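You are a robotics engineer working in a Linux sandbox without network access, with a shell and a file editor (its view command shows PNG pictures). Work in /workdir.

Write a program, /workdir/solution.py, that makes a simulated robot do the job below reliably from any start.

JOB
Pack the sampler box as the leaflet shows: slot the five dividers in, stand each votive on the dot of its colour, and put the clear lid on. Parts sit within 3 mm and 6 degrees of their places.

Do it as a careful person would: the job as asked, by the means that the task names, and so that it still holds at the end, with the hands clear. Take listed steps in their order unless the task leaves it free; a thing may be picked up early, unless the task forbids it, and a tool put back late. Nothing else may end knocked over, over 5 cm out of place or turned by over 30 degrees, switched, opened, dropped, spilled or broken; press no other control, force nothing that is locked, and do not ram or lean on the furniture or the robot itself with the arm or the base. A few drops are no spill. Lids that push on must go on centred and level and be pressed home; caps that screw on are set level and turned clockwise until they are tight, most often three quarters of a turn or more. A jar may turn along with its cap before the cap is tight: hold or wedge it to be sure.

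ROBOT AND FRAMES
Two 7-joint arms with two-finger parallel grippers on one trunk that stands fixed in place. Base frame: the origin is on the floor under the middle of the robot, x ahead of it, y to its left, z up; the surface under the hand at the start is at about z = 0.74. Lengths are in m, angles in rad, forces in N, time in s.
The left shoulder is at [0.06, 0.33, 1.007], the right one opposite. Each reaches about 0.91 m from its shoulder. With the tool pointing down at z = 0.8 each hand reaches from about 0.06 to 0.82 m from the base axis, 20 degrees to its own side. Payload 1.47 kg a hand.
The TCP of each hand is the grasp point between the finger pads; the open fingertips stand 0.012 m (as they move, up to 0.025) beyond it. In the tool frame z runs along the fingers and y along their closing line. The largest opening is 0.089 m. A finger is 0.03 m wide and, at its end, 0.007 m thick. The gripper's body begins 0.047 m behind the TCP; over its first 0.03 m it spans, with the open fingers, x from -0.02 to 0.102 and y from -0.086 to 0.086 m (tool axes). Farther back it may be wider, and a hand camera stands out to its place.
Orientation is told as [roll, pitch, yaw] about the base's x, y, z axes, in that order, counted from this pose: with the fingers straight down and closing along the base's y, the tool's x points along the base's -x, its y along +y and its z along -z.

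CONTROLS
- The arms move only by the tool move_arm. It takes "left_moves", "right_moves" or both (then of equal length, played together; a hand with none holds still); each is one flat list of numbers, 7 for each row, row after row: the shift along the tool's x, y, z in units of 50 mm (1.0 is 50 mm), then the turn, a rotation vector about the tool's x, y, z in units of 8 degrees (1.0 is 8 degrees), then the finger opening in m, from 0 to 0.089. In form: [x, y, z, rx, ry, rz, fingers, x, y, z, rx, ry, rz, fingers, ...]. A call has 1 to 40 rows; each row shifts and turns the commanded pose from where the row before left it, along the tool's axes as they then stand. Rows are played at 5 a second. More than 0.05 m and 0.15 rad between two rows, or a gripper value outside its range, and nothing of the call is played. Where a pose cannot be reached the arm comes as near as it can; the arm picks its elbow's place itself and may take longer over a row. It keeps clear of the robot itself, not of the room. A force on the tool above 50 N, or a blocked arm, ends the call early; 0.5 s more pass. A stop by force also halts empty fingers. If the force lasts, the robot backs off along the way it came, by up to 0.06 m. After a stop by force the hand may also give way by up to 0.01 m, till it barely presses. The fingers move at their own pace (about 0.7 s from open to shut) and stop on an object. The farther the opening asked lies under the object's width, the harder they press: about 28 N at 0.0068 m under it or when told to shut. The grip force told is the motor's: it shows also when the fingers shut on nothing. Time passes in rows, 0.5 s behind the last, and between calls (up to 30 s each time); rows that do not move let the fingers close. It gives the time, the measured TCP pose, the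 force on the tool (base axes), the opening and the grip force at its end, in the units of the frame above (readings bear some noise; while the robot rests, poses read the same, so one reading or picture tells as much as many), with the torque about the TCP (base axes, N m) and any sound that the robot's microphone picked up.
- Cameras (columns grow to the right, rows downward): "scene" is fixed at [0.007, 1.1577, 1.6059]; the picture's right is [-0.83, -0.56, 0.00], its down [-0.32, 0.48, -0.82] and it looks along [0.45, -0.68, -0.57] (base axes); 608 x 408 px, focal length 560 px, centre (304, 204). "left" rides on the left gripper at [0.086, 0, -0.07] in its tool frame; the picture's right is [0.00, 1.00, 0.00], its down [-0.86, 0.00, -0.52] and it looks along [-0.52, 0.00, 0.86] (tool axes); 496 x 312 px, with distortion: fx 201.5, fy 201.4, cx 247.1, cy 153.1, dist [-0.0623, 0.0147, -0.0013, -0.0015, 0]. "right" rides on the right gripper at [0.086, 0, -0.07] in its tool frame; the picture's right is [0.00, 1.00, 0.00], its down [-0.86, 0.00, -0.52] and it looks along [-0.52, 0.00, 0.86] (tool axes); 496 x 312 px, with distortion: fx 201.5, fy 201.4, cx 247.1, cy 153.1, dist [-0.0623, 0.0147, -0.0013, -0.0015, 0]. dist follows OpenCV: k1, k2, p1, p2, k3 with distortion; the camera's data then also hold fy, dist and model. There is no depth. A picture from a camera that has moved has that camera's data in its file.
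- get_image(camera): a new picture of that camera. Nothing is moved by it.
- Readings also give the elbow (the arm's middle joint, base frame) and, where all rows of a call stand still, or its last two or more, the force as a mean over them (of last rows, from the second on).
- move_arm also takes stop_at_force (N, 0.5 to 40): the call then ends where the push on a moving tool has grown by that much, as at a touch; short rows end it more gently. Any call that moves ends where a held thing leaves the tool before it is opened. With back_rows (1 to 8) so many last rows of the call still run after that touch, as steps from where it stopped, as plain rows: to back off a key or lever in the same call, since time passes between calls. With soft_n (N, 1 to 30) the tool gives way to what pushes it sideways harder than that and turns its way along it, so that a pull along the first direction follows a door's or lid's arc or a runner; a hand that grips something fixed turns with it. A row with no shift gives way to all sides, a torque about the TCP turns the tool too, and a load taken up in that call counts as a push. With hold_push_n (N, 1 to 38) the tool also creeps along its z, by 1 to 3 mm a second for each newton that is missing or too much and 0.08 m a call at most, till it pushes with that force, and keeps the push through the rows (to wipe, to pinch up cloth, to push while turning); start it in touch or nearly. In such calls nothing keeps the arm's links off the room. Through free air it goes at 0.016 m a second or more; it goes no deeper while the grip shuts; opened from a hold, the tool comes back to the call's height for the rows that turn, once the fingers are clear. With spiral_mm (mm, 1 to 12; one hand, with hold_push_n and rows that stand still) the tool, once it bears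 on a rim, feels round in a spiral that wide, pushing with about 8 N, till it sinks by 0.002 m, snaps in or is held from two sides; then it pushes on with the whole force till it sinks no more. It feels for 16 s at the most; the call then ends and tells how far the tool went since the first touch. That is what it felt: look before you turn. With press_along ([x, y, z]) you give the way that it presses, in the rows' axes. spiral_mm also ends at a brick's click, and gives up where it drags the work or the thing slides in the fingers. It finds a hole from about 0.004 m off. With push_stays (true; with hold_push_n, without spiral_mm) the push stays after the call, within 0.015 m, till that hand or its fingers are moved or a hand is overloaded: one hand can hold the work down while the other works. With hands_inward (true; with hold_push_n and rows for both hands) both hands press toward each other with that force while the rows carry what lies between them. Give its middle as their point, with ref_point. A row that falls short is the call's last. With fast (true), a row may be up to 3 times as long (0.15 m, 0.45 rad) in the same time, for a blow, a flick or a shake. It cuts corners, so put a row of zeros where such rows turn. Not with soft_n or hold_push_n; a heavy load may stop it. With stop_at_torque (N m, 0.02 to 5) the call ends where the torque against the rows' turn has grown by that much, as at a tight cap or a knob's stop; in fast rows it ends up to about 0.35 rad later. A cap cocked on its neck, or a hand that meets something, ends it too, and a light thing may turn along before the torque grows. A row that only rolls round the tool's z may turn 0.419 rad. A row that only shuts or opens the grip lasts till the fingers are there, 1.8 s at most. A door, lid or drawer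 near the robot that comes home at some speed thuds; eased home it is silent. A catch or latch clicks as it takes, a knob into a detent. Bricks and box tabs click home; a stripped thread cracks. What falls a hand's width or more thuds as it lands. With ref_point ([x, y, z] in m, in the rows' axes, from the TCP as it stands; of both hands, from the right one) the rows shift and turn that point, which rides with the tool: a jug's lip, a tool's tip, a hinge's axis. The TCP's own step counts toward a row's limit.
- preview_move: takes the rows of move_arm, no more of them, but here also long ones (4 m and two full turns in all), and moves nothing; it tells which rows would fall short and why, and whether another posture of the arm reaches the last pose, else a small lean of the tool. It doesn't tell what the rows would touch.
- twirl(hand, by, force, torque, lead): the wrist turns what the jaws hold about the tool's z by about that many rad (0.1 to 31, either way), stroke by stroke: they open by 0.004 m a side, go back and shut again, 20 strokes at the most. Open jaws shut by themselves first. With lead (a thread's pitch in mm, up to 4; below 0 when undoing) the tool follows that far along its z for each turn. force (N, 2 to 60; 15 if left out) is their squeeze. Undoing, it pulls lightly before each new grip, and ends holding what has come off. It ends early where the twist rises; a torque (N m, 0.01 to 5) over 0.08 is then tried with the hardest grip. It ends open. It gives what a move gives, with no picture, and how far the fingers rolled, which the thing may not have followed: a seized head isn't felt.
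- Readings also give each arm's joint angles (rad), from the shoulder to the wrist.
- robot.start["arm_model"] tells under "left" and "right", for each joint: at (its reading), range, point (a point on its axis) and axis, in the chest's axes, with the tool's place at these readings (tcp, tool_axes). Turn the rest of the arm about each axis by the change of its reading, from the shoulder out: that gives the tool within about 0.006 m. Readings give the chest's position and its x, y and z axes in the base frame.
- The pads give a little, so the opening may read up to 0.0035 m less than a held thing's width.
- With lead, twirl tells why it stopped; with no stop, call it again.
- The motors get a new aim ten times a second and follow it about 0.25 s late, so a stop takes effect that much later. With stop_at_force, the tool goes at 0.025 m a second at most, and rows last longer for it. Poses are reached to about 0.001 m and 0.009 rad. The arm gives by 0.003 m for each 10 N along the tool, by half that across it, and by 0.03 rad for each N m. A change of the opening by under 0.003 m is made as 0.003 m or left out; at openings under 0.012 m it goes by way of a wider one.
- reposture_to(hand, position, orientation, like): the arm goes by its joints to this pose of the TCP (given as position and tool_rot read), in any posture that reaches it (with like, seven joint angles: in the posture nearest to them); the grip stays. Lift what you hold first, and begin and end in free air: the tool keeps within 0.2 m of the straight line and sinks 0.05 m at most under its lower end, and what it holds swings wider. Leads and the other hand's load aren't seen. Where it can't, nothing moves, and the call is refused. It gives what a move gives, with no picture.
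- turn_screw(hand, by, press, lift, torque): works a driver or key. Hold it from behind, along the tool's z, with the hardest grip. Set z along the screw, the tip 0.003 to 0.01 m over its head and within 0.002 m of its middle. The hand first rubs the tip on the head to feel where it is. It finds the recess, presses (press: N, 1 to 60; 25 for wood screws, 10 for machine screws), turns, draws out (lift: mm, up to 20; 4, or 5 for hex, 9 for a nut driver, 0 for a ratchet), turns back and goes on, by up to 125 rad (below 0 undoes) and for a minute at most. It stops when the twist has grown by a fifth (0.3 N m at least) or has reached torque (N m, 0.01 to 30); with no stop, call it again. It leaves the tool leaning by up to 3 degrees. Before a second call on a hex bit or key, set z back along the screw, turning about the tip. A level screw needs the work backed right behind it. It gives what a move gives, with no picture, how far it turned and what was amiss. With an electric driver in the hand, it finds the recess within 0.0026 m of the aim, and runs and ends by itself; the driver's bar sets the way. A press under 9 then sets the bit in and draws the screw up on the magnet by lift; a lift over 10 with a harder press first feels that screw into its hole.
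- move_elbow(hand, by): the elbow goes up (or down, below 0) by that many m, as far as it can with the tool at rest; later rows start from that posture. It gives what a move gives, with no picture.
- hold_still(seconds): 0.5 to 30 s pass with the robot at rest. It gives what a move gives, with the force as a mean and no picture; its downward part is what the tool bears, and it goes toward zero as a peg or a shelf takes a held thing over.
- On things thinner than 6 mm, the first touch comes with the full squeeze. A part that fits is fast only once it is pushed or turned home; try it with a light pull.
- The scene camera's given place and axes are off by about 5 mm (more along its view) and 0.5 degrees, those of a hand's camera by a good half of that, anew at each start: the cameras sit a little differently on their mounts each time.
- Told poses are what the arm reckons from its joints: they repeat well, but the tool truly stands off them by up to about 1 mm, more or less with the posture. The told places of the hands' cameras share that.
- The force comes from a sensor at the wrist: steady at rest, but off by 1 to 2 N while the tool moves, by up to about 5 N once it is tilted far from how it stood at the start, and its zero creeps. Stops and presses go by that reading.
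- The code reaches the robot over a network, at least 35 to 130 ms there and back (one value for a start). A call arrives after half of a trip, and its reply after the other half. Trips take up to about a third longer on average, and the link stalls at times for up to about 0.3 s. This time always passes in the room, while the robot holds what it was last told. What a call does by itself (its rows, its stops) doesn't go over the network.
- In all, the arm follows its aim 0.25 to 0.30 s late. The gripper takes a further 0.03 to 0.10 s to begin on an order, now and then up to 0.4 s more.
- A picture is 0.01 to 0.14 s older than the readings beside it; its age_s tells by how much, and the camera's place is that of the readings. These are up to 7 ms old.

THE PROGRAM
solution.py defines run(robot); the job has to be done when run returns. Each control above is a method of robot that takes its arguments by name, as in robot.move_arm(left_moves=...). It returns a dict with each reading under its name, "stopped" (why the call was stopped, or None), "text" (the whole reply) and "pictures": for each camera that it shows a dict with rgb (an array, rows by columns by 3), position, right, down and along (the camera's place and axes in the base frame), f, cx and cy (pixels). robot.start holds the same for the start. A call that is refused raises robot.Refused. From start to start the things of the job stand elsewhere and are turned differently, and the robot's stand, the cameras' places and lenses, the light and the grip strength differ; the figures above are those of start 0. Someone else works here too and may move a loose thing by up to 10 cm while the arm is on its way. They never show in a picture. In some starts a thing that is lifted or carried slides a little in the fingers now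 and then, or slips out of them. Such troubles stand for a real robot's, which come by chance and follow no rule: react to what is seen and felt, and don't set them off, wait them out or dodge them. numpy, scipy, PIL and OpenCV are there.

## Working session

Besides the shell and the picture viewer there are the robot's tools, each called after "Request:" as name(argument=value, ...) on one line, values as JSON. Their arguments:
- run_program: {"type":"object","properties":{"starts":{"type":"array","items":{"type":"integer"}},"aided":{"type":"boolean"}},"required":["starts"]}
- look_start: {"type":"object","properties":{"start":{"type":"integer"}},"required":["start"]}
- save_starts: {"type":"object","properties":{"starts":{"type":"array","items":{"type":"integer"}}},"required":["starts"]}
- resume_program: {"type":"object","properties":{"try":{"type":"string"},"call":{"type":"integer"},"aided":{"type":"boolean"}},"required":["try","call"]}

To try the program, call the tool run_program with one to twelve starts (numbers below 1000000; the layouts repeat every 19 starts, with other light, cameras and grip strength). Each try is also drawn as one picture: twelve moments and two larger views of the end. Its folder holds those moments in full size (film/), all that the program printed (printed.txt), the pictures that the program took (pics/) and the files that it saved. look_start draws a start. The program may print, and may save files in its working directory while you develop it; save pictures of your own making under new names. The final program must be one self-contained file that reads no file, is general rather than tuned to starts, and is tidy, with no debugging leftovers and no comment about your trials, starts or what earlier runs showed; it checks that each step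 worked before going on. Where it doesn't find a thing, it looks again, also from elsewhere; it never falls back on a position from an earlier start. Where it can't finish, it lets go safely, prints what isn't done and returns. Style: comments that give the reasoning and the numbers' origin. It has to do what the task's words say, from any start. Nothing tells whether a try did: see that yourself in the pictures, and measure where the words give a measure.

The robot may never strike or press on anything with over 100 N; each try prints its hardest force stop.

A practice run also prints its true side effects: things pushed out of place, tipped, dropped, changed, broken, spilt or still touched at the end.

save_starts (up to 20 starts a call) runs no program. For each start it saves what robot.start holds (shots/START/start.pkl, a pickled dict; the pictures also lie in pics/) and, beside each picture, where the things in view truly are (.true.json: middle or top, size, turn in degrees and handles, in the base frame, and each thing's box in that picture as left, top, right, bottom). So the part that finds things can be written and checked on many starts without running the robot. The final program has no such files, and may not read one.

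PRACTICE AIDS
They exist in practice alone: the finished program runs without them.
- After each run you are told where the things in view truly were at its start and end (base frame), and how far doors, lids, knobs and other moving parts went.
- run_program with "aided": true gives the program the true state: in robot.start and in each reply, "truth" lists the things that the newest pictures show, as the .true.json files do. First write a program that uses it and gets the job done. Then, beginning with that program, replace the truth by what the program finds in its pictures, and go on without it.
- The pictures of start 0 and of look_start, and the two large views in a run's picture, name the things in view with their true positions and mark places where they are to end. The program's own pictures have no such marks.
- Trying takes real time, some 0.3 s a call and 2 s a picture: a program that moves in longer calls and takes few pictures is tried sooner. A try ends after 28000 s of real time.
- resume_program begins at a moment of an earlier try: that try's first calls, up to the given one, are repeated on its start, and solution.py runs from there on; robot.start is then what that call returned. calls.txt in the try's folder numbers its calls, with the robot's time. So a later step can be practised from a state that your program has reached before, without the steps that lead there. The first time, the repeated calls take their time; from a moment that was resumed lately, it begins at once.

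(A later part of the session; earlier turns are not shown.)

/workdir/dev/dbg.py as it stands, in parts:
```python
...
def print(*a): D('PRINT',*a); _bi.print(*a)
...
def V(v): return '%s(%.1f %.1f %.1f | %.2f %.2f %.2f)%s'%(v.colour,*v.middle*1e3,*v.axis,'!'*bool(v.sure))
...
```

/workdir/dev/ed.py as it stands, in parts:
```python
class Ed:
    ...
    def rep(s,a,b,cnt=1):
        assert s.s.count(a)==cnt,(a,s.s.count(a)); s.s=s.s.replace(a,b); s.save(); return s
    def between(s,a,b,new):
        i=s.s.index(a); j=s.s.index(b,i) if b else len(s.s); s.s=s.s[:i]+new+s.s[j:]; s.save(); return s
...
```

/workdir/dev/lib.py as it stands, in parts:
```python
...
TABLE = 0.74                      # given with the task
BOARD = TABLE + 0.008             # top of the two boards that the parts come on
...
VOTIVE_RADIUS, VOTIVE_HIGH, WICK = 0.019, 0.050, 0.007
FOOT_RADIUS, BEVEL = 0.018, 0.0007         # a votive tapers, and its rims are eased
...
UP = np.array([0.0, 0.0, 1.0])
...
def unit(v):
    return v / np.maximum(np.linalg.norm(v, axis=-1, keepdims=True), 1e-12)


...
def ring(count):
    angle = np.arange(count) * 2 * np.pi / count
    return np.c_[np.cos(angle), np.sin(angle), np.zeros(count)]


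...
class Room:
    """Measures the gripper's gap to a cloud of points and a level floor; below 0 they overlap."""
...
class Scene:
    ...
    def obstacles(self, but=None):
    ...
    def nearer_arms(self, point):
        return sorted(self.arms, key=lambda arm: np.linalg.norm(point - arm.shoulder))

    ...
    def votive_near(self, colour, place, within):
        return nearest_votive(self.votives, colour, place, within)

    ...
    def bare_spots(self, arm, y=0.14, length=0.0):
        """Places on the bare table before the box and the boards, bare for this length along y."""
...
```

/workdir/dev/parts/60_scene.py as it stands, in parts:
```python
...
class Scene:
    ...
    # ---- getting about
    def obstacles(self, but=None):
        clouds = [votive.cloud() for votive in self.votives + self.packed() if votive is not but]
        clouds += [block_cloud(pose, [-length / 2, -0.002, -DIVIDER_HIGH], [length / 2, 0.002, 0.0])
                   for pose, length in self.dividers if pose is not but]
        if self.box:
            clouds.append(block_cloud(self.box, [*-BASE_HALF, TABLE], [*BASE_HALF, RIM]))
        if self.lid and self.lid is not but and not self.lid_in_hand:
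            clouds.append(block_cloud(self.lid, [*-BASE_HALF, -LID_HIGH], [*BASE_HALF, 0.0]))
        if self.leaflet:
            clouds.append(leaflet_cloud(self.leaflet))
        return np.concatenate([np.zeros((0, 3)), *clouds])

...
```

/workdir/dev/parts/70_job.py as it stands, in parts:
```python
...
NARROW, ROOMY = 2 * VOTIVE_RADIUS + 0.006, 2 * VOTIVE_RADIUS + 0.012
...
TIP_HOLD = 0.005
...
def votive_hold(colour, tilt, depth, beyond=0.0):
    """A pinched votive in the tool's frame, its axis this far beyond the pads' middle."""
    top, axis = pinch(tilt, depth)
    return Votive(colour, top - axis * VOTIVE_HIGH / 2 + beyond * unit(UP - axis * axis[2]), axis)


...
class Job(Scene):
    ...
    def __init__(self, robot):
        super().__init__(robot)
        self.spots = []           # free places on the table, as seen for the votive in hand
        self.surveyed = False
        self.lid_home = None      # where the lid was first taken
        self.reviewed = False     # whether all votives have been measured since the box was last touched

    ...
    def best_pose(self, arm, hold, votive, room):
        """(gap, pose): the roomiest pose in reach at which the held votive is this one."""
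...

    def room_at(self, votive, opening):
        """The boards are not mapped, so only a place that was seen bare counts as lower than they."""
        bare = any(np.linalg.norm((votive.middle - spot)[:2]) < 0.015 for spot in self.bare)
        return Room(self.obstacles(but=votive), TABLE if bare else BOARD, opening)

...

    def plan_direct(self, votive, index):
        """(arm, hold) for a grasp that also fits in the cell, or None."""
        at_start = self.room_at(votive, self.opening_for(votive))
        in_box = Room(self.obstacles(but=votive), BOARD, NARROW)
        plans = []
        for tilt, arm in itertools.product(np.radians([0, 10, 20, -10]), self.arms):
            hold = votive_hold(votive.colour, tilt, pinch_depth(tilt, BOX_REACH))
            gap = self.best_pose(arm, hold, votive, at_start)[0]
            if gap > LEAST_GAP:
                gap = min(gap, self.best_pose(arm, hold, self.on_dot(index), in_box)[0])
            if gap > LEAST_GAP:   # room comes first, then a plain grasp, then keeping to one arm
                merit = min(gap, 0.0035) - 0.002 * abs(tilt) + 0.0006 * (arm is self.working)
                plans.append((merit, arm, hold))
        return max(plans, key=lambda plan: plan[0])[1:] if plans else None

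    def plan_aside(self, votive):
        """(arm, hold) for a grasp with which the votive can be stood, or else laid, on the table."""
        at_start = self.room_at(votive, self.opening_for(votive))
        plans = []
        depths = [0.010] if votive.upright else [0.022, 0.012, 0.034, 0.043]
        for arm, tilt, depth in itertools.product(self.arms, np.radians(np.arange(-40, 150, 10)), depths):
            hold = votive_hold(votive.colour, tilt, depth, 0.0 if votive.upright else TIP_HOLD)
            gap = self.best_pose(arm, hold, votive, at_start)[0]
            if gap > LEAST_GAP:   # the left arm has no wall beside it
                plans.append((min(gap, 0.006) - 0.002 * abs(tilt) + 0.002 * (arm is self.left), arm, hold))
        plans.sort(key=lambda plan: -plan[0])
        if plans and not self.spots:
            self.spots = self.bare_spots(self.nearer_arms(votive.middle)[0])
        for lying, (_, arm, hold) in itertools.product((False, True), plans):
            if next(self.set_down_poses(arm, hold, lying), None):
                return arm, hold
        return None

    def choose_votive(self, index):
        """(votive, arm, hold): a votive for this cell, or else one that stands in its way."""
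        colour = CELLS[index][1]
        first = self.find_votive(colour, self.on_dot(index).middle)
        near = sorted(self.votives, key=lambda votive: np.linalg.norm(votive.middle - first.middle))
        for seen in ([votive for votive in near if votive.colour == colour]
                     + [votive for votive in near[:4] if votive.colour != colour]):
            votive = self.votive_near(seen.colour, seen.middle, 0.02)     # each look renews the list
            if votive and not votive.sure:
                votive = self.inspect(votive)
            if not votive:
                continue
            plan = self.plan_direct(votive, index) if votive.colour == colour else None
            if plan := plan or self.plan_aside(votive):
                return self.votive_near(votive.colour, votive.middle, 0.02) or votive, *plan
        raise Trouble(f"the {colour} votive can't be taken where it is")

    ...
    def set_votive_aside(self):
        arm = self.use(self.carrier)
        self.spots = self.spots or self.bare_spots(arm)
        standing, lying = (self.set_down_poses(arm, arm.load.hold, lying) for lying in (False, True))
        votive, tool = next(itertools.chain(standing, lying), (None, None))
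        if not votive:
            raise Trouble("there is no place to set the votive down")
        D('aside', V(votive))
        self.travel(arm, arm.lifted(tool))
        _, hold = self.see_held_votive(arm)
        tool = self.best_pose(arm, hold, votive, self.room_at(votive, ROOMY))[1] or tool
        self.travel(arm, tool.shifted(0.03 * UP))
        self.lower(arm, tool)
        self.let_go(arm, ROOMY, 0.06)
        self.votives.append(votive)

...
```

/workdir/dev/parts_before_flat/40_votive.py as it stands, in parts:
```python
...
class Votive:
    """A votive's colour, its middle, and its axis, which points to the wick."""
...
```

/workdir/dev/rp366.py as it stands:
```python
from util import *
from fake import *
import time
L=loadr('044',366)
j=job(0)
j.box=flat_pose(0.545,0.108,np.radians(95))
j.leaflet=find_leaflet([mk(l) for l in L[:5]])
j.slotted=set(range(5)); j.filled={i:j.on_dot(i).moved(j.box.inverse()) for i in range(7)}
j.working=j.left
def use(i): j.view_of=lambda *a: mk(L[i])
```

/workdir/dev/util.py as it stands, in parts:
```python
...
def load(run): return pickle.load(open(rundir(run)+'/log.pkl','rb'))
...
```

```bash
cd /workdir/dev; cp -r parts parts_before_places; python3 - <<'E'
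from ed import Ed
e=Ed('70_job.py')
e.rep('''        self.spots = []           # free places on the table, as seen for the votive in hand
''','''        self.places = []          # how the votive in hand may be set down on the table, as Votives
''')
e.between('    def room_at(self','    def plan_direct(self','''    def room_at(self, votive, opening, taken=None):
        """The boards are not mapped, so only a place that was seen bare counts as lower than they."""
        bare = any(np.linalg.norm((votive.middle - spot)[:2]) < 0.015 for spot in self.bare)
        return Room(self.obstacles(but=taken or votive), TABLE if bare else BOARD, opening)

    def set_down_poses(self, arm, hold, places, taken=None):
        """(votive, tool) for those places at which there is room, once the votive taken is gone."""
        for place in places:
            gap, tool = self.best_pose(arm, hold, place, self.room_at(place, ROOMY, taken))
            if gap > 0.004:
                yield Votive(hold.colour, place.middle, place.axis), tool

    def note_places(self, arm, taken=None):
        """A votive may stand on any bare spot. It may lie there only so that it can be stood later.

        For that it is taken with a lean of 35 degrees, which brings the fingers' sides to 5 mm
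        from the table, and is stood with one of 55, which keeps the gripper above the box's rim.
        """
        spots = self.bare_spots(arm)
        standing = [Votive(None, spot + VOTIVE_HIGH / 2 * UP) for spot in spots]
        lying = [Votive(None, spot + FOOT_RADIUS * UP, axis) for spot in spots for axis in ring(12)]
        hold = votive_hold(None, np.radians(55), 0.012, TIP_HOLD)
        self.places = standing + [
            place for arm in self.arms if next(self.set_down_poses(arm, hold, standing, taken), None)
            for place, _ in self.set_down_poses(arm, hold, lying, taken)]

''')
e.rep('''        for arm, tilt, depth in itertools.product(self.arms, np.radians(np.arange(-40, 150, 10)), depths):''',
'''        for arm, tilt, depth in itertools.product(self.arms, np.radians(np.r_[-40:150:10, 55]), depths):''')
e.between('        if plans and not self.spots:','        return None\n\n    def choose_votive','''        if plans and not self.places:
            self.note_places(self.nearer_arms(votive.middle)[0], votive)
        votive = self.votive_near(votive.colour, votive.middle, 0.02)     # each look renews the list
        for upright, (_, arm, hold) in itertools.product((True, False), plans):
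            places = [place for place in self.places if place.upright == upright]
            if next(self.set_down_poses(arm, hold, places, votive), None):
                return arm, hold
''')
e.rep('''        near = sorted(self.votives, key=lambda votive: np.linalg.norm(votive.middle - first.middle))
        for seen in ([votive for votive in near if votive.colour == colour]
                     + [votive for votive in near[:4] if votive.colour != colour]):
            votive = self.votive_near(seen.colour, seen.middle, 0.02)     # each look renews the list
''','''        apart = {votive: np.linalg.norm(votive.middle - first.middle) for votive in self.votives}
        wanted = [votive for votive in apart if votive.colour == colour or apart[votive] < 0.12]
        for seen in sorted(wanted, key=lambda votive: (votive.colour != colour, apart[votive])):
            votive = self.votive_near(seen.colour, seen.middle, 0.02)
''')
e.rep('''        self.spots = []
        votive, arm, hold''','''        self.places = []
        votive, arm, hold''')
e.rep('''        self.spots = self.spots or self.bare_spots(arm)
        standing, lying = (self.set_down_poses(arm, arm.load.hold, lying) for lying in (False, True))
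        votive, tool = next(itertools.chain(standing, lying), (None, None))
''','''        if not self.places:
            self.note_places(arm)
        votive, tool = next(self.set_down_poses(arm, arm.load.hold, self.places), (None, None))
''')
E
cat ed.py; grep -n "spots" parts/70_job.py; sed -n 1,60p parts/40_votive.py
```

```text
class Ed:
    def __init__(s,p): s.p='/workdir/dev/parts/'+p if '/' not in p else p; s.s=open(s.p).read()
    def rep(s,a,b,cnt=1):
        assert s.s.count(a)==cnt,(a,s.s.count(a)); s.s=s.s.replace(a,b); s.save(); return s
    def between(s,a,b,new):
        i=s.s.index(a); j=s.s.index(b,i) if b else len(s.s); s.s=s.s[:i]+new+s.s[j:]; s.save(); return s
    def save(s): open(s.p,'w').write(s.s)
182:                  for spot in self.bare_spots(giver, -0.05, length - 0.04))
307:        spots = self.bare_spots(arm)
308:        standing = [Votive(None, spot + VOTIVE_HIGH / 2 * UP) for spot in spots]
309:        lying = [Votive(None, spot + FOOT_RADIUS * UP, axis) for spot in spots for axis in ring(12)]
# -------------------------------------------------------------- seeing the votives
class Votive:
    """A votive's colour, its middle, and its axis, which points to the wick."""

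    def __init__(self, colour, middle, axis=UP):
        self.colour, self.middle, self.axis = colour, np.array(middle, float), np.array(axis, float)
        self.sure = False         # whether a close look has shown it so

    def moved(self, pose):
        return Votive(self.colour, pose @ self.middle, pose.R @ self.axis)

    def shifted(self, by):
        return self.moved(Pose(by))

    @property
    def frame(self):
        return Pose(self.middle, axes_along(self.axis))

    @property
    def top(self):
        return self.middle + self.axis * VOTIVE_HIGH / 2

    @property
    def foot(self):
        return self.middle - self.axis * VOTIVE_HIGH / 2

    @property
    def upright(self):
        return self.axis[2] > np.cos(0.2)

    def rings(self, count, levels):
        """Points round its side, on rings from the foot to the top."""
        circle = ring(count) @ self.frame.R.T
        return line_between(self.foot + FOOT_RADIUS * circle, self.top + VOTIVE_RADIUS * circle,
                            np.linspace(0, 1, levels)[:, None, None]).reshape(-1, 3)

    def hull(self):
        return self.rings(16, 2)

    def cloud(self):
        return np.r_[self.rings(40, 6), [self.top + WICK * self.axis]]

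    def edges(self, view):
        return cone_edges(view, self.foot, self.top, FOOT_RADIUS, VOTIVE_RADIUS, self.colour)

    def top_edges(self, count, inside=None):
        """The rim of its top when it stands, halfway round the bevel."""
        circle = ring(count)
        return Edges(self.top - BEVEL / 2 * UP + (VOTIVE_RADIUS - 0.7 * BEVEL) * circle,
                     np.cross(UP, circle), circle, inside)


def nearest_votive(votives, colour, place, within):
    near = [votive for votive in votives
            if votive.colour == colour and np.linalg.norm((votive.middle - place)[:2]) < within]
    return min(near, key=lambda votive: np.linalg.norm(votive.middle - place), default=None)


def in_front(view, votive, others):
    """The view without those of the other votives that could hide this one."""
```

```bash
cd /workdir/dev; python3 - <<'E'
from ed import Ed
e=Ed('60_scene.py')
e.rep('''    def obstacles(self, but=None):
        clouds =''','''    def obstacles(self, but=None):
        if isinstance(but, Votive):       # a look may have renewed the list since
            but = self.votive_near(but.colour, but.middle, 0.02)
        clouds =''')
e=Ed('70_job.py')
e.rep('''        votive = self.votive_near(votive.colour, votive.middle, 0.02)     # each look renews the list
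        for upright''','''        for upright''')
e.rep('''            votive = self.votive_near(seen.colour, seen.middle, 0.02)
''','''            votive = self.votive_near(seen.colour, seen.middle, 0.02)     # each look renews the list
''')
e.rep('''                return self.votive_near(votive.colour, votive.middle, 0.02) or votive, *plan''','''                return votive, *plan''')
E
./build.sh dev/dbg.py; ./r.sh <<'E'
from rp366 import *
use(83)
pv=Votive('purple',[0.8187,0.2745,0.7686],unit(np.array([0.79,0.07,0.6]))); pv.sure=True
j.votives=[pv,Votive('green',[0.5563,0.4191,0.77])]
t=time.time(); r=j.plan_aside(pv); print(time.time()-t, r[0].side, V(r[1]))
print(len(j.places),[ (V(p)) for p in j.places])
for v,tool in j.set_down_poses(*r,j.places,pv): print('  can',V(v))
use(89); j.places=[]
pv=Votive('purple',[0.3688,0.1192,0.7579],unit(np.array([-0.01,1,0.01]))); pv.sure=True
j.votives=[pv,Votive('green',[0.5563,0.4191,0.77])]
t=time.time(); r=j.plan_aside(pv); print(time.time()-t, r[0].side, V(r[1]))
for v,tool in j.set_down_poses(*r,j.places,pv): print('  can',V(v))
E
```

```text
6.216070890426636 left purple(-1.1 0.0 21.3 | 0.94 0.00 -0.34)
29 ['None(370.0 120.0 765.0 | 0.00 0.00 1.00)', 'None(370.0 60.0 765.0 | 0.00 0.00 1.00)', 'None(370.0 180.0 765.0 | 0.00 0.00 1.00)', 'None(370.0 300.0 765.0 | 0.00 0.00 1.00)', 'None(370.0 0.0 765.0 | 0.00 0.00 1.00)', 'None(430.0 330.0 765.0 | 0.00 0.00 1.00)', 'None(370.0 240.0 765.0 | 0.00 0.00 1.00)', 'None(430.0 270.0 765.0 | 0.00 0.00 1.00)', 'None(370.0 120.0 758.0 | -1.00 0.00 0.00)', 'None(370.0 120.0 758.0 | -0.87 -0.50 0.00)', 'None(370.0 120.0 758.0 | -0.00 -1.00 0.00)', 'None(370.0 120.0 758.0 | 0.50 -0.87 0.00)', 'None(370.0 60.0 758.0 | 0.00 1.00 0.00)', 'None(370.0 60.0 758.0 | -0.87 0.50 0.00)', 'None(370.0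 60.0 758.0 | -1.00 0.00 0.00)', 'None(370.0 60.0 758.0 | -0.00 -1.00 0.00)', 'None(370.0 60.0 758.0 | 0.50 -0.87 0.00)', 'None(370.0 180.0 758.0 | -0.87 -0.50 0.00)', 'None(370.0 180.0 758.0 | -0.00 -1.00 0.00)', 'None(370.0 300.0 758.0 | -0.00 -1.00 0.00)', 'None(370.0 0.0 758.0 | 0.00 1.00 0.00)', 'None(370.0 0.0 758.0 | -0.50 0.87 0.00)', 'None(370.0 0.0 758.0 | -0.87 0.50 0.00)', 'None(370.0 0.0 758.0 | -1.00 0.00 0.00)', 'None(370.0 0.0 758.0 | -0.00 -1.00 0.00)', 'None(370.0 0.0 758.0 | 0.50 -0.87 0.00)', 'None(370.0 0.0 758.0 | 0.87 -0.50 0.00)', 'None(370.0 240.0 758.0 | -0.00 -1.00 0.00)', 'None(430.0 270.0 758.0 | -0.87 -0.50 0.00)']
  can purple(370.0 120.0 758.0 | -1.00 0.00 0.00)
  can purple(370.0 120.0 758.0 | -0.87 -0.50 0.00)
  can purple(370.0 120.0 758.0 | -0.00 -1.00 0.00)
  can purple(370.0 120.0 758.0 | 0.50 -0.87 0.00)
  can purple(370.0 60.0 758.0 | 0.00 1.00 0.00)
  can purple(370.0 60.0 758.0 | -1.00 0.00 0.00)
  can purple(370.0 60.0 758.0 | -0.00 -1.00 0.00)
  can purple(370.0 60.0 758.0 | 0.50 -0.87 0.00)
  can purple(370.0 180.0 758.0 | -0.87 -0.50 0.00)
  can purple(370.0 180.0 758.0 | -0.00 -1.00 0.00)
  can purple(370.0 300.0 758.0 | -0.00 -1.00 0.00)
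  can purple(370.0 0.0 758.0 | 0.00 1.00 0.00)
  can purple(370.0 0.0 758.0 | -1.00 0.00 0.00)
  can purple(370.0 0.0 758.0 | -0.00 -1.00 0.00)
  can purple(370.0 0.0 758.0 | 0.50 -0.87 0.00)
  can purple(370.0 0.0 758.0 | 0.87 -0.50 0.00)
  can purple(370.0 240.0 758.0 | -0.00 -1.00 0.00)
  can purple(430.0 270.0 758.0 | -0.87 -0.50 0.00)
7.945614814758301 right purple(-8.8 0.0 26.4 | 0.87 0.00 -0.50)
  can purple(370.0 300.0 765.0 | 0.00 0.00 1.00)
  can purple(370.0 300.0 758.0 | -0.00 -1.00 0.00)
  can purple(370.0 0.0 758.0 | 0.00 1.00 0.00)
  can purple(370.0 0.0 758.0 | -0.50 0.87 0.00)
  can purple(370.0 0.0 758.0 | -0.87 0.50 0.00)
  can purple(370.0 0.0 758.0 | -1.00 0.00 0.00)
  can purple(370.0 0.0 758.0 | -0.00 -1.00 0.00)
  can purple(370.0 0.0 758.0 | 0.50 -0.87 0.00)
  can purple(370.0 0.0 758.0 | 0.87 -0.50 0.00)
  can purple(370.0 240.0 758.0 | -0.00 -1.00 0.00)
  can purple(430.0 270.0 758.0 | -0.87 -0.50 0.00)
```

Request:
run_program(starts=[366,420,423,425,430,432,436], aided=true)

```text
start 366: the program ran to its end; ended at 883 s after 431 calls; force stops 0; side effects: none; picture: runs/045_start366/film.png
truly, at the start (base frame, m): sampler box middle [0.546, 0.109, 0.757], turned 94.0 degrees; long divider middle [0.669, -0.173, 0.762], turned -90.0 degrees; long divider middle [0.638, -0.173, 0.762], turned -90.0 degrees; short divider middle [0.607, -0.173, 0.762], turned -90.0 degrees; short divider middle [0.576, -0.173, 0.762], turned -90.0 degrees; short divider middle [0.545, -0.173, 0.762], turned -90.0 degrees; votive middle [0.626, 0.42, 0.773], turned -90.0 degrees; votive middle [0.693, 0.286, 0.773], turned -90.0 degrees; votive middle [0.559, 0.353, 0.773], turned -90.0 degrees; votive middle [0.693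, 0.42, 0.773], turned -90.0 degrees; votive middle [0.818, 0.275, 0.768], turned 21.0 degrees; votive middle [0.626, 0.353, 0.773], turned -90.0 degrees; votive middle [0.78, 0.526, 0.765], turned 152.0 degrees; votive middle [0.559, 0.286, 0.773], turned -90.0 degrees; votive middle [0.693, 0.353, 0.773], turned -90.0 degrees; votive middle [0.559, 0.42, 0.773], turned -90.0 degrees
truly, at the end (base frame, m): sampler box middle [0.545, 0.108, 0.757], turned 94.0 degrees; long divider middle [0.519, 0.106, 0.761], turned 94.0 degrees; long divider middle [0.571, 0.11, 0.761], turned 94.0 degrees; short divider middle [0.541, 0.16, 0.761], turned 4.0 degrees; short divider middle [0.545, 0.108, 0.761], turned 4.0 degrees; short divider middle [0.549, 0.057, 0.761], turned 4.0 degrees; votive middle [0.592, 0.188, 0.772], turned -144.0 degrees; votive middle [0.496, 0.077, 0.772], turned -122.0 degrees; votive middle [0.6, 0.085, 0.772], turned -138.0 degrees; votive middle [0.488, 0.182, 0.772], turned -48.0 degrees; votive middle [0.541, 0.186, 0.772], turned 130.0 degrees; votive middle [0.548, 0.082, 0.772], turned -135.0 degrees; votive middle [0.545, 0.134, 0.772], turned 112.0 degrees; votive middle [0.55, 0.03, 0.772], turned -114.0 degrees; votive middle [0.604, 0.034, 0.772], turned -121.0 degrees; votive middle [0.492, 0.129, 0.772], turned -138.0 degrees
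The box is packed and closed.

start 420: the program ran to its end; ended at 883 s after 436 calls; force stops 0; side effects: none; picture: runs/045_start420/film.png
truly, at the start (base frame, m): sampler box middle [0.586, -0.048, 0.757], turned 175.0 degrees; long divider middle [0.669, -0.323, 0.762], turned -90.0 degrees; long divider middle [0.638, -0.323, 0.762], turned -90.0 degrees; short divider middle [0.607, -0.323, 0.762], turned -90.0 degrees; short divider middle [0.576, -0.323, 0.762], turned -90.0 degrees; short divider middle [0.545, -0.323, 0.762], turned -90.0 degrees; votive middle [0.626, 0.27, 0.773], turned -90.0 degrees; votive middle [0.819, 0.199, 0.769], turned -85.0 degrees; votive middle [0.559, 0.203, 0.773], turned -90.0 degrees; votive middle [0.693, 0.27, 0.773], turned -90.0 degrees; votive middle [0.776, 0.125, 0.773], turned 42.0 degrees; votive middle [0.626, 0.203, 0.773], turned -90.0 degrees; votive middle [0.779, 0.263, 0.773], turned 100.0 degrees; votive middle [0.559, 0.136, 0.773], turned -90.0 degrees; votive middle [0.693, 0.203, 0.773], turned -90.0 degrees; votive middle [0.559, 0.27, 0.773], turned -90.0 degrees
truly, at the end (base frame, m): sampler box middle [0.587, -0.047, 0.757], turned 175.0 degrees; long divider middle [0.585, -0.073, 0.761], turned -5.0 degrees; long divider middle [0.589, -0.022, 0.761], turned -5.0 degrees; short divider middle [0.535, -0.043, 0.761], turned 85.0 degrees; short divider middle [0.587, -0.048, 0.761], turned 85.0 degrees; short divider middle [0.639, -0.052, 0.761], turned 85.0 degrees; votive middle [0.514, 0.011, 0.772], turned -104.0 degrees; votive middle [0.609, -0.102, 0.772], turned 47.0 degrees; votive middle [0.617, 0.002, 0.772], turned -108.0 degrees; votive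 middle [0.505, -0.092, 0.772], turned -42.0 degrees; votive middle [0.664, -0.054, 0.772], turned -3.0 degrees; votive middle [0.613, -0.05, 0.772], turned -129.0 degrees; votive middle [0.562, -0.046, 0.772], turned 148.0 degrees; votive middle [0.51, -0.041, 0.772], turned -27.0 degrees; votive middle [0.669, -0.001, 0.772], turned -106.0 degrees; votive middle [0.557, -0.097, 0.772], turned 117.0 degrees
The box is packed and closed.

start 423: the program ran to its end; ended at 969 s after 441 calls; force stops 0; side effects: none; picture: runs/045_start423/film.png
truly, at the start (base frame, m): sampler box middle [0.546, 0.109, 0.757], turned 94.0 degrees; long divider middle [0.669, -0.173, 0.762], turned -90.0 degrees; long divider middle [0.638, -0.173, 0.762], turned -90.0 degrees; short divider middle [0.607, -0.173, 0.762], turned -90.0 degrees; short divider middle [0.576, -0.173, 0.762], turned -90.0 degrees; short divider middle [0.545, -0.173, 0.762], turned -90.0 degrees; votive middle [0.626, 0.42, 0.773], turned -90.0 degrees; votive middle [0.693, 0.286, 0.773], turned -90.0 degrees; votive middle [0.559, 0.353, 0.773], turned -90.0 degrees; votive middle [0.693, 0.42, 0.773], turned -90.0 degrees; votive middle [0.818, 0.275, 0.768], turned 21.0 degrees; votive middle [0.626, 0.353, 0.773], turned -90.0 degrees; votive middle [0.78, 0.526, 0.765], turned 152.0 degrees; votive middle [0.559, 0.286, 0.773], turned -90.0 degrees; votive middle [0.693, 0.353, 0.773], turned -90.0 degrees; votive middle [0.559, 0.42, 0.773], turned -90.0 degrees
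truly, at the end (base frame, m): sampler box middle [0.547, 0.11, 0.757], turned 94.0 degrees; long divider middle [0.52, 0.108, 0.761], turned 94.0 degrees; long divider middle [0.572, 0.112, 0.761], turned 94.0 degrees; short divider middle [0.542, 0.162, 0.761], turned 5.0 degrees; short divider middle [0.546, 0.111, 0.761], turned 4.0 degrees; short divider middle [0.55, 0.059, 0.761], turned 4.0 degrees; votive middle [0.591, 0.192, 0.772], turned -138.0 degrees; votive middle [0.496, 0.079, 0.772], turned -123.0 degrees; votive middle [0.6, 0.088, 0.772], turned -141.0 degrees; votive middle [0.488, 0.184, 0.772], turned -21.0 degrees; votive middle [0.54, 0.187, 0.772], turned -150.0 degrees; votive middle [0.548, 0.085, 0.772], turned -48.0 degrees; votive middle [0.544, 0.136, 0.772], turned 98.0 degrees; votive middle [0.552, 0.033, 0.772], turned -108.0 degrees; votive middle [0.604, 0.037, 0.772], turned -120.0 degrees; votive middle [0.492, 0.132, 0.772], turned -138.0 degrees
The box is packed and closed.

start 425: the program ran to its end; ended at 926 s after 434 calls; force stops 0; side effects: none; picture: runs/045_start425/film.png
truly, at the start (base frame, m): sampler box middle [0.584, 0.034, 0.757], turned -176.0 degrees; long divider middle [0.669, -0.223, 0.762], turned -90.0 degrees; long divider middle [0.638, -0.223, 0.762], turned -90.0 degrees; short divider middle [0.607, -0.223, 0.762], turned -90.0 degrees; short divider middle [0.576, -0.223, 0.762], turned -90.0 degrees; short divider middle [0.545, -0.223, 0.762], turned -90.0 degrees; votive middle [0.627, 0.37, 0.773], turned -90.0 degrees; votive middle [0.694, 0.236, 0.773], turned -90.0 degrees; votive middle [0.56, 0.303, 0.773], turned -90.0 degrees; votive middle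 [0.694, 0.37, 0.773], turned -90.0 degrees; votive middle [0.818, 0.232, 0.769], turned 0.0 degrees; votive middle [0.627, 0.303, 0.773], turned -90.0 degrees; votive middle [0.793, 0.327, 0.773], turned 38.0 degrees; votive middle [0.56, 0.236, 0.773], turned -90.0 degrees; votive middle [0.694, 0.303, 0.773], turned -90.0 degrees; votive middle [0.56, 0.37, 0.773], turned -90.0 degrees
truly, at the end (base frame, m): sampler box middle [0.585, 0.035, 0.757], turned -176.0 degrees; long divider middle [0.583, 0.061, 0.761], turned 4.0 degrees; long divider middle [0.587, 0.009, 0.761], turned 4.0 degrees; short divider middle [0.637, 0.039, 0.761], turned -86.0 degrees; short divider middle [0.585, 0.034, 0.761], turned 94.0 degrees; short divider middle [0.533, 0.031, 0.761], turned 94.0 degrees; votive middle [0.666, -0.012, 0.772], turned -120.0 degrees; votive middle [0.556, 0.084, 0.772], turned -33.0 degrees; votive middle [0.561, -0.019, 0.772], turned -111.0 degrees; votive middle [0.659, 0.091, 0.772], turned -42.0 degrees; votive middle [0.662, 0.04, 0.772], turned 85.0 degrees; votive middle [0.558, 0.032, 0.772], turned 67.0 degrees; votive middle [0.611, 0.035, 0.772], turned -91.0 degrees; votive middle [0.507, 0.029, 0.772], turned -123.0 degrees; votive middle [0.51, -0.023, 0.772], turned -114.0 degrees; votive middle [0.606, 0.087, 0.772], turned 132.0 degrees
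stand votive 6 (white) on its dot: the fingers did not find the part
The box is packed and closed.

start 430: the program ran to its end; ended at 898 s after 439 calls; force stops 0; side effects: none; picture: runs/045_start430/film.png
truly, at the start (base frame, m): sampler box middle [0.596, -0.088, 0.757], turned -10.0 degrees; long divider middle [0.669, -0.373, 0.762], turned -90.0 degrees; long divider middle [0.638, -0.373, 0.762], turned -90.0 degrees; short divider middle [0.607, -0.373, 0.762], turned -90.0 degrees; short divider middle [0.576, -0.373, 0.762], turned -90.0 degrees; short divider middle [0.545, -0.373, 0.762], turned -90.0 degrees; votive middle [0.626, 0.22, 0.773], turned -90.0 degrees; votive middle [0.732, 0.073, 0.773], turned 5.0 degrees; votive middle [0.559, 0.153, 0.773], turned -90.0 degrees; votive middle [0.693, 0.22, 0.773], turned -90.0 degrees; votive middle [0.877, 0.268, 0.765], turned 13.0 degrees; votive middle [0.626, 0.153, 0.773], turned -90.0 degrees; votive middle [0.769, 0.335, 0.765], turned 81.0 degrees; votive middle [0.559, 0.086, 0.773], turned -90.0 degrees; votive middle [0.693, 0.153, 0.773], turned -90.0 degrees; votive middle [0.559, 0.22, 0.773], turned -90.0 degrees
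truly, at the end (base frame, m): sampler box middle [0.597, -0.088, 0.757], turned -10.0 degrees; long divider middle [0.593, -0.113, 0.761], turned -10.0 degrees; long divider middle [0.602, -0.062, 0.761], turned -10.0 degrees; short divider middle [0.546, -0.078, 0.761], turned 80.0 degrees; short divider middle [0.597, -0.088, 0.761], turned 80.0 degrees; short divider middle [0.648, -0.097, 0.761], turned 80.0 degrees; votive middle [0.53, -0.022, 0.772], turned -105.0 degrees; votive middle [0.614, -0.143, 0.772], turned -13.0 degrees; votive middle [0.631, -0.042, 0.772], turned -102.0 degrees; votive middle [0.51, -0.125, 0.772], turned -138.0 degrees; votive middle [0.519, -0.074, 0.772], turned -39.0 degrees; votive middle [0.623, -0.092, 0.772], turned -41.0 degrees; votive middle [0.571, -0.084, 0.772], turned 117.0 degrees; votive middle [0.675, -0.1, 0.772], turned -87.0 degrees; votive middle [0.683, -0.05, 0.772], turned -87.0 degrees; votive middle [0.562, -0.136, 0.772], turned -103.0 degrees
The box is packed and closed.

start 432: the program ran to its end; ended at 879 s after 437 calls; force stops 0; side effects: none; picture: runs/045_start432/film.png
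truly, at the start (base frame, m): sampler box middle [0.612, -0.098, 0.757], turned -81.0 degrees; long divider middle [0.719, -0.373, 0.762], turned -90.0 degrees; long divider middle [0.688, -0.373, 0.762], turned -90.0 degrees; short divider middle [0.657, -0.373, 0.762], turned -90.0 degrees; short divider middle [0.626, -0.373, 0.762], turned -90.0 degrees; short divider middle [0.595, -0.373, 0.762], turned -90.0 degrees; votive middle [0.676, 0.22, 0.773], turned -90.0 degrees; votive middle [0.904, 0.276, 0.765], turned 71.0 degrees; votive middle [0.609, 0.153, 0.773], turned -90.0 degrees; votive middle [0.743, 0.22, 0.773], turned -90.0 degrees; votive middle [0.76, 0.059, 0.773], turned 158.0 degrees; votive middle [0.676, 0.153, 0.773], turned -90.0 degrees; votive middle [0.654, 0.34, 0.765], turned 9.0 degrees; votive middle [0.609, 0.086, 0.773], turned -90.0 degrees; votive middle [0.743, 0.153, 0.773], turned -90.0 degrees; votive middle [0.609, 0.22, 0.773], turned -90.0 degrees
truly, at the end (base frame, m): sampler box middle [0.612, -0.098, 0.757], turned -81.0 degrees; long divider middle [0.586, -0.102, 0.761], turned 99.0 degrees; long divider middle [0.638, -0.094, 0.761], turned 99.0 degrees; short divider middle [0.604, -0.047, 0.761], turned 9.0 degrees; short divider middle [0.612, -0.098, 0.761], turned 9.0 degrees; short divider middle [0.619, -0.149, 0.761], turned 9.0 degrees; votive middle [0.572, -0.184, 0.772], turned -109.0 degrees; votive middle [0.564, -0.133, 0.772], turned 74.0 degrees; votive middle [0.667, -0.117, 0.772], turned -144.0 degrees; votive middle [0.675, -0.167, 0.772], turned -148.0 degrees; votive middle [0.599, -0.022, 0.772], turned 143.0 degrees; votive middle [0.616, -0.125, 0.772], turned -112.0 degrees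; votive middle [0.609, -0.073, 0.772], turned -27.0 degrees; votive middle [0.623, -0.176, 0.772], turned -108.0 degrees; votive middle [0.549, -0.029, 0.772], turned -134.0 degrees; votive middle [0.557, -0.081, 0.772], turned -114.0 degrees
The box is packed and closed.

start 436: the program ran to its end; ended at 1089 s after 493 calls; force stops 0; side effects: none; picture: runs/045_start436/film.png
truly, at the start (base frame, m): sampler box middle [0.656, -0.057, 0.757], turned 174.0 degrees; long divider middle [0.669, -0.323, 0.762], turned -90.0 degrees; long divider middle [0.638, -0.323, 0.762], turned -90.0 degrees; short divider middle [0.607, -0.323, 0.762], turned -90.0 degrees; short divider middle [0.576, -0.323, 0.762], turned -90.0 degrees; short divider middle [0.545, -0.323, 0.762], turned -90.0 degrees; votive middle [0.626, 0.27, 0.773], turned -90.0 degrees; votive middle [0.693, 0.136, 0.773], turned -90.0 degrees; votive middle [0.559, 0.203, 0.773], turned -90.0 degrees; votive middle [0.693, 0.27, 0.773], turned -90.0 degrees; votive middle [0.856, 0.316, 0.765], turned 62.0 degrees; votive middle [0.626, 0.203, 0.773], turned -90.0 degrees; votive middle [0.788, 0.142, 0.773], turned -4.0 degrees; votive middle [0.559, 0.136, 0.773], turned -90.0 degrees; votive middle [0.693, 0.203, 0.773], turned -90.0 degrees; votive middle [0.559, 0.27, 0.773], turned -90.0 degrees
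truly, at the end (base frame, m): sampler box middle [0.655, -0.057, 0.757], turned 174.0 degrees; long divider middle [0.652, -0.082, 0.761], turned -6.0 degrees; long divider middle [0.657, -0.031, 0.761], turned -6.0 degrees; short divider middle [0.603, -0.051, 0.761], turned 84.0 degrees; short divider middle [0.655, -0.057, 0.761], turned 84.0 degrees; short divider middle [0.707, -0.062, 0.761], turned 84.0 degrees; votive middle [0.583, 0.003, 0.772], turned -113.0 degrees; votive middle [0.633, -0.003, 0.772], turned -102.0 degrees; votive middle [0.687, -0.008, 0.772], turned -50.0 degrees; votive middle [0.571, -0.1, 0.772], turned -48.0 degrees; votive middle [0.578, -0.049, 0.772], turned 160.0 degrees; votive middle [0.68, -0.058, 0.772], turned -89.0 degrees; votive middle [0.629, -0.053, 0.772], turned -15.0 degrees; votive middle [0.732, -0.063, 0.772], turned -35.0 degrees; votive middle [0.738, -0.014, 0.772], turned -123.0 degrees; votive middle [0.623, -0.106, 0.772], turned -82.0 degrees
stand votive 2 (green) on its dot: the fingers met something on the way down
The box is packed and closed.
```

```bash
cd /workdir/dev; for s in 366 420 423 425 430 432 436; do echo "== $s"; grep -n "aside \w*(\|inspected\|PRINT\|LOST" ../runs/045_start$s/dbg.txt | cut -c1-150; tail -3 ../runs/045_start$s/dbg.txt | head -0; grep -o "cpu=[0-9]*" ../runs/045_start$s/dbg.txt | tail -1; done
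```

```text
== 366
461:aside white(370.0 120.0 765.0 | 0.00 0.00 1.00)
511:inspected purple(818.7 274.4 768.4 | 0.79 0.06 0.61) sup 0.87 n 115
525:aside purple(370.0 120.0 758.0 | -1.00 0.00 0.00)
544:inspected purple(369.3 121.5 758.6 | -1.00 0.02 -0.03) sup 0.87 n 113
560:aside purple(370.0 300.0 765.0 | 0.00 0.00 1.00)
790:PRINT The box is packed and closed.
cpu=93
== 420
398:inspected purple(776.4 125.5 773.4 | -0.00 0.00 1.00) sup 0.94 n 124
571:aside yellow(400.0 150.0 765.0 | 0.00 0.00 1.00)
592:inspected yellow(407.8 145.8 759.0 | 0.90 0.42 0.04) sup 0.85 n 112
608:aside yellow(370.0 270.0 765.0 | 0.00 0.00 1.00)
803:PRINT The box is packed and closed.
cpu=88
== 423
364:aside red(370.0 60.0 765.0 | 0.00 0.00 1.00)
385:inspected red(345.0 167.5 769.0 | 0.00 0.00 1.00) sup 0.00 n 0
455:inspected white(273.7 115.6 791.0 | 0.00 -0.00 1.00) sup 0.18 n 24
533:inspected purple(817.2 274.8 768.0 | 0.80 0.07 0.59) sup 0.97 n 128
547:aside purple(370.0 120.0 758.0 | -1.00 0.00 0.00)
565:inspected purple(370.0 124.5 759.1 | -1.00 0.02 -0.04) sup 0.83 n 108
581:aside purple(370.0 300.0 765.0 | 0.00 0.00 1.00)
815:PRINT The box is packed and closed.
cpu=99
== 425
411:PRINT stand votive 6 (white) on its dot: the fingers did not find the part
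430:inspected white(647.8 295.9 760.7 | -0.00 -0.00 1.00) sup 0.05 n 5
510:inspected purple(817.2 231.4 769.0 | 0.75 0.00 0.66) sup 0.96 n 127
524:aside purple(370.0 150.0 758.0 | 1.00 0.00 0.00)
542:inspected purple(369.1 147.2 758.7 | 1.00 -0.01 0.03) sup 0.88 n 115
558:aside purple(460.0 240.0 765.0 | 0.00 0.00 1.00)
613:inspected red(659.0 491.5 765.2 | 0.00 0.00 1.00) sup 0.97 n 128
814:PRINT The box is packed and closed.
cpu=97
== 430
551:aside purple(400.0 150.0 765.0 | 0.00 0.00 1.00)
640:aside yellow(400.0 150.0 765.0 | 0.00 0.00 1.00)
820:PRINT The box is packed and closed.
cpu=82
== 432
257:aside blue(400.0 150.0 765.0 | 0.00 0.00 1.00)
283:aside blue(400.0 30.0 765.0 | 0.00 0.00 1.00)
628:aside yellow(400.0 30.0 765.0 | 0.00 0.00 1.00)
800:PRINT The box is packed and closed.
cpu=82
== 436
293:PRINT stand votive 2 (green) on its dot: the fingers met something on the way down
316:inspected green(579.4 226.3 773.3 | 0.00 -0.00 1.00) sup 0.78 n 69
457:inspected white(626.2 86.9 772.8 | -0.00 0.00 1.00) sup 0.23 n 25
475:aside white(400.0 150.0 765.0 | 0.00 0.00 1.00)
492:inspected white(768.6 64.0 769.9 | -0.00 0.00 1.00) sup 0.16 n 21
503:inspected white(724.5 67.1 769.4 | -0.11 -0.91 0.41) sup 0.26 n 34
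555:inspected white(381.6 47.5 779.8 | -0.00 -0.00 -1.00) sup 0.25 n 33
602:inspected purple(855.1 316.1 765.3 | -0.00 -0.00 1.00) sup 0.89 n 103
617:aside purple(400.0 150.0 765.0 | 0.00 0.00 1.00)
672:aside red(400.0 150.0 765.0 | 0.00 0.00 1.00)
732:aside yellow(400.0 150.0 765.0 | 0.00 0.00 1.00)
914:PRINT The box is packed and closed.
cpu=107
```

```bash
cd /workdir/dev; n=$(grep -n "met something" ../runs/045_start436/dbg.txt | head -1 | cut -d: -f1); sed -n "$((n-24)),$((n+50))p" ../runs/045_start436/dbg.txt | cut -c1-220
```

```text
  mv l n=2 t=319.2 p=[732.4, -9.6, 804.8] miss=[-0.1, 0.4, 0.9] [0.0, 0.1, -0.0] F=[-0.1, 0.3, -0.3] w=0.0439/0 el=[0.32, 0.24, 1.13] q=[0.3, 1.0, 0.3, 1.2, -0.2, 0.7, -0.2] as=0.03  
  mv l n=7 t=321.3 p=[731.8, -9.2, 889.8] miss=[-0.7, 0.4, 0.4] [0.0, 0.1, -0.0] F=[0.0, 0.2, -0.5] w=0.0439/0 el=[0.3, 0.25, 1.16] q=[0.3, 0.9, 0.3, 1.1, -0.2, 0.8, -0.2] as=0.03  
  [pic 44 left set_votive_in/stand_votive/work t=321 cpu=16]
box (653.7 -56.7 0.0 | 0.00 0.00 174.16) sup 0.97 n 324
check 0 blue(-78.8 -51.2 772.0 | 0.00 0.00 1.00) sup 0.85 n 34 off 1.1
  mv l n=15 t=325.7 p=[537.9, 210.2, 883.6] miss=[-0.3, 0.2, 0.1] [-0.1, -0.2, 0.0] F=[-0.4, 0.2, -0.3] w=0.0884/0 el=[0.16, 0.32, 1.29] q=[0.0, 0.2, 0.2, 2.1, -0.0, 0.9, 0.0] as=0.01  
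  [pic 45 left view_of/<genexpr>/inspect t=326 cpu=17]
votive green(557.8 271.3 771.8 | 0.00 -0.00 1.00)! sup 0.91 n 40 hinted old
votive purple(558.7 136.0 773.3 | -0.00 0.00 1.00) sup 0.64 n 28 hinted old
votive green(558.1 203.2 772.1 | 0.00 -0.00 1.00)! sup 0.73 n 32 hinted old
votive red(625.5 270.9 772.2 | 0.00 0.00 1.00) sup 0.64 n 28 hinted old
votive white(625.8 203.0 774.9 | -0.00 -0.00 1.00)! sup 1.00 n 22 hinted old
plan left green(558.1 203.2 772.1 | 0.00 -0.00 1.00)! hold green(-3.4 0.0 34.8 | 0.17 0.00 -0.98) gap 7.4
  mv l n=8 t=331.1 p=[555.0, 204.1, 892.2] miss=[-0.4, -0.2, -0.4] [-0.3, 0.0, -0.1] F=[-0.2, 0.3, -0.4] w=0.0497/0 el=[0.14, 0.31, 1.29] q=[0.0, 0.1, 0.2, 2.2, -0.0, 0.7, 0.1] as=0.01  
  [pic 46 left take_votive/stand_votive/work t=331 cpu=19]
votive green(557.4 271.4 770.8 | 0.00 -0.00 1.00)! sup 0.72 n 26 hinted old
votive purple(558.4 135.9 773.0 | -0.00 0.00 1.00) sup 0.57 n 25 hinted old
votive green(554.5 204.6 765.0 | 0.00 -0.00 1.00) sup 0.66 n 29 hinted old
votive red(625.2 271.1 771.5 | 0.00 -0.00 1.00)! sup 0.73 n 32 hinted old
votive white(625.5 203.2 774.1 | -0.00 -0.00 1.00)! sup 1.00 n 28 hinted old
near green(558.1 203.2 772.1 | 0.00 -0.00 1.00) rise 0.9
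  mv l n=2 t=332.7 p=[555.8, 203.3, 893.0] miss=[0.1, 0.3, -0.2] [-0.3, 0.0, -0.1] F=[-0.2, 0.3, -0.2] w=0.0497/0 el=[0.14, 0.31, 1.29] q=[0.0, 0.1, 0.2, 2.2, -0.0, 0.7, 0.1] as=0.01  
  mv l n=4 t=334.2 p=[555.7, 203.4, 852.4] miss=[-0.1, 0.3, 0.4] [0.1, -0.3, -0.0] F=[0.0, 0.3, -0.4] w=0.0497/0 el=[0.17, 0.31, 1.28] q=[0.1, 0.2, 0.2, 2.2, -0.1, 0.6, 0.1] as=0.01  
  mv l n=10 t=336.6 p=[555.6, 203.6, 820.9] miss=[2.1, 0.1, -12.9] [0.2, -0.3, -0.1] F=[-0.2, 0.0, 0.2] w=0.0497/0 el=[0.19, 0.31, 1.28] q=[0.1, 0.3, 0.2, 2.2, -0.1, 0.5, 0.1] as=0.01 stopped in row 9 (left hand): the fo
PRINT stand votive 2 (green) on its dot: the fingers met something on the way down
  mv l n=6 t=338.5 p=[555.5, 203.8, 874.5] miss=[-0.2, -0.4, 0.5] [-0.1, 0.0, 0.0] F=[0.0, 0.2, -0.4] w=0.0497/0 el=[0.16, 0.31, 1.29] q=[0.1, 0.2, 0.2, 2.2, -0.1, 0.6, 0.1] as=0.01  
  mv l n=8 t=341.2 p=[538.8, 211.7, 884.7] miss=[-0.4, 0.0, 0.1] [-0.2, 0.3, 0.1] F=[0.0, 0.4, -0.5] w=0.0884/0 el=[0.16, 0.31, 1.29] q=[0.0, 0.2, 0.2, 2.1, -0.0, 0.9, 0.0] as=0.01  
  [pic 47 left view_of/<genexpr>/inspect t=341 cpu=20]
votive green(557.9 271.0 771.9 | 0.00 -0.00 1.00)! sup 0.84 n 27 hinted old
votive purple(558.7 136.1 773.3 | -0.00 0.00 1.00) sup 0.66 n 29 hinted old
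votive green(576.2 191.5 771.0 | 0.00 -0.00 1.00) sup 0.05 n 2  old
votive red(625.3 271.1 771.6 | 0.00 -0.00 1.00) sup 0.66 n 29 hinted old
votive white(625.6 203.1 774.7 | -0.00 -0.00 1.00)! sup 1.00 n 24 hinted old
votive green(577.1 228.4 766.9 | 0.00 0.00 1.00) sup 0.55 n 17 hinted 
  mv l n=15 t=345.2 p=[559.2, 224.4, 884.3] miss=[-0.5, -0.2, 0.5] [0.2, 0.2, -0.2] F=[-0.1, 0.3, -0.4] w=0.0884/0 el=[0.18, 0.32, 1.28] q=[-0.1, 0.2, 0.3, 2.0, -0.1, 0.9, -1.2] as=0.02  
  [pic 48 left view_of/<genexpr>/inspect t=345 cpu=20]
votive green(558.9 271.2 772.7 | 0.00 -0.00 1.00)! sup 1.00 n 31  old
votive purple(558.3 136.2 773.2 | -0.00 0.00 1.00)! sup 0.96 n 22 hinted old
votive red(626.3 271.5 772.2 | 0.00 -0.00 1.00)! sup 0.76 n 29  old
votive white(626.1 203.7 772.9 | -0.00 -0.00 1.00)! sup 0.80 n 35 hinted old
votive green(579.5 227.2 772.3 | 0.00 0.00 1.00)! sup 0.86 n 38 hinted old
  mv l n=24 t=351.0 p=[543.6, 189.0, 884.2] miss=[0.3, -0.0, 0.6] [-0.0, 0.2, 0.1] F=[-0.1, 0.5, -0.4] w=0.0884/0 el=[0.17, 0.3, 1.28] q=[0.2, 0.2, 0.1, 2.0, -0.0, 0.9, 1.3] as=0.00  
  [pic 49 left view_of/<genexpr>/inspect t=351 cpu=20]
votive green(558.6 269.9 773.4 | 0.00 -0.00 1.00) sup 0.70 n 31 hinted old
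votive purple(558.9 136.0 773.1 | -0.00 0.00 1.00)! sup 0.82 n 36 hinted old
votive white(625.6 203.2 773.1 | -0.00 -0.00 1.00)! sup 0.95 n 42 hinted old
votive green(580.1 226.4 774.5 | 0.00 0.00 1.00)! sup 0.89 n 25 hinted old
inspected green(579.4 226.3 773.3 | 0.00 -0.00 1.00) sup 0.78 n 69
plan left green(579.4 226.3 773.3 | 0.00 -0.00 1.00)! hold green(-3.4 0.0 34.8 | 0.17 0.00 -0.98) gap 7.0
  mv l n=20 t=359.4 p=[578.0, 228.1, 892.9] miss=[0.4, -0.3, 0.3] [-0.2, 0.2, -0.0] F=[-0.2, 0.3, -0.3] w=0.0497/0 el=[0.17, 0.32, 1.29] q=[-0.1, 0.2, 0.2, 2.1, 0.1, 0.7, -0.7] as=0.01  
  [pic 50 left take_votive/stand_votive/work t=359 cpu=23]
votive red(677.7 334.0 763.6 | -0.00 0.00 1.00)! sup 1.00 n 41 hinted old
votive green(557.6 271.4 771.5 | 0.00 -0.00 1.00)! sup 0.87 n 27 hinted old
votive purple(558.4 136.0 770.1 | -0.00 0.00 1.00) sup 0.59 n 26 hinted old
votive red(625.6 271.0 772.1 | 0.00 -0.00 1.00) sup 0.64 n 28 hinted old
votive white(625.6 202.9 775.1 | -0.00 -0.00 1.00)! sup 0.75 n 21 hinted old
votive green(578.4 227.2 770.5 | 0.00 -0.00 1.00)! sup 0.77 n 34 hinted old
near green(578.4 227.2 770.5 | 0.00 -0.00 1.00) rise 2.5
  mv l n=2 t=361.1 p=[577.4, 229.2, 892.8] miss=[-0.6, -0.5, -0.1] [-0.2, 0.2, -0.1] F=[-0.3, 0.2, -0.4] w=0.0497/0 el=[0.16, 0.32, 1.29] q=[-0.1, 0.2, 0.2, 2.1, 0.1, 0.7, -0.7] as=0.01  
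  mv l n=3 t=362.4 p=[577.6, 228.4, 852.4] miss=[-0.0, -0.0, 0.4] [0.1, 0.1, 0.0] F=[-0.1, 0.4, -0.4] w=0.0497/0 el=[0.18, 0.32, 1.28] q=[-0.0, 0.3, 0.2, 2.1, 0.1, 0.6, -0.7] as=0.01  
  mv l n=10 t=365.1 p=[577.6, 229.0, 807.8] miss=[-0.4, -0.5, -0.1] [0.2, 0.1, 0.0] F=[0.1, 0.2, -0.1] w=0.0497/0 el=[0.21, 0.32, 1.26] q=[-0.0, 0.3, 0.2, 2.1, 0.1, 0.5, -0.7] as=0.02  
  mv l n=2 t=366.6 p=[577.2, 228.7, 807.8] miss=[-0.3, 0.2, -0.1] [0.0, 0.1, 0.0] F=[-0.2, 0.3, -0.1] w=0.0377/27 el=[0.21, 0.32, 1.26] q=[-0.0, 0.3, 0.2, 2.2, 0.1, 0.5, -0.7] as=0.02  
  mv l n=8 t=368.9 p=[577.8, 228.4, 867.1] miss=[0.1, -0.2, 0.7] [0.2, 0.1, 0.0] F=[0.0, 0.2, -0.9] w=0.0377/27 el=[0.18, 0.32, 1.28] q=[-0.0, 0.2, 0.2, 2.1, 0.1, 0.7, -0.7] as=0.01  
place gap 6.1
  mv l n=13 t=372.3 p=[681.8, -7.2, 873.8] miss=[-0.2, -0.1, 1.0] [0.1, 0.1, 0.0] F=[-0.1, 0.3, -0.7] w=0.0377/28 el=[0.28, 0.21, 1.17] q=[0.5, 0.8, 0.1, 1.2, -0.1, 1.0, 0.5] as=0.01  
  [pic 51 left see_held_votive/set_votive_in/stand_votive t=372 cpu=24]
held green(-2.9 -0.0 34.7 | 0.17 -0.00 -0.99) sup 0.87 n 26
box (653.9 -56.7 0.0 | 0.00 0.00 174.16) sup 0.93 n 294
place gap 6.1
  mv l n=2 t=373.8 p=[681.7, -7.3, 875.0] miss=[-0.2, 0.0, -0.3] [0.0, 0.3, 0.0] F=[-0.1, 0.5, -0.8] w=0.0377/28 el=[0.28, 0.21, 1.17] q=[0.5, 0.8, 0.1, 1.2, -0.1, 1.0, 0.5] as=0.01  
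  [pic 52 left see_held_votive/set_votive_in/stand_votive t=374 cpu=24]
held green(-2.9 0.1 34.7 | 0.17 -0.00 -0.99) sup 0.90 n 27
box (654.1 -56.8 0.0 | 0.00 0.00 174.16) sup 0.92 n 290
place gap 6.1
  mv l n=2 t=375.3 p=[682.4, -7.5, 874.3] miss=[0.2, 0.2, 0.4] [0.0, -0.5, 0.0] F=[-0.1, 0.2, -0.7] w=0.0377/28 el=[0.28, 0.21, 1.17] q=[0.5, 0.8, 0.1, 1.2, -0.1, 1.0, 0.5] as=0.01  
```

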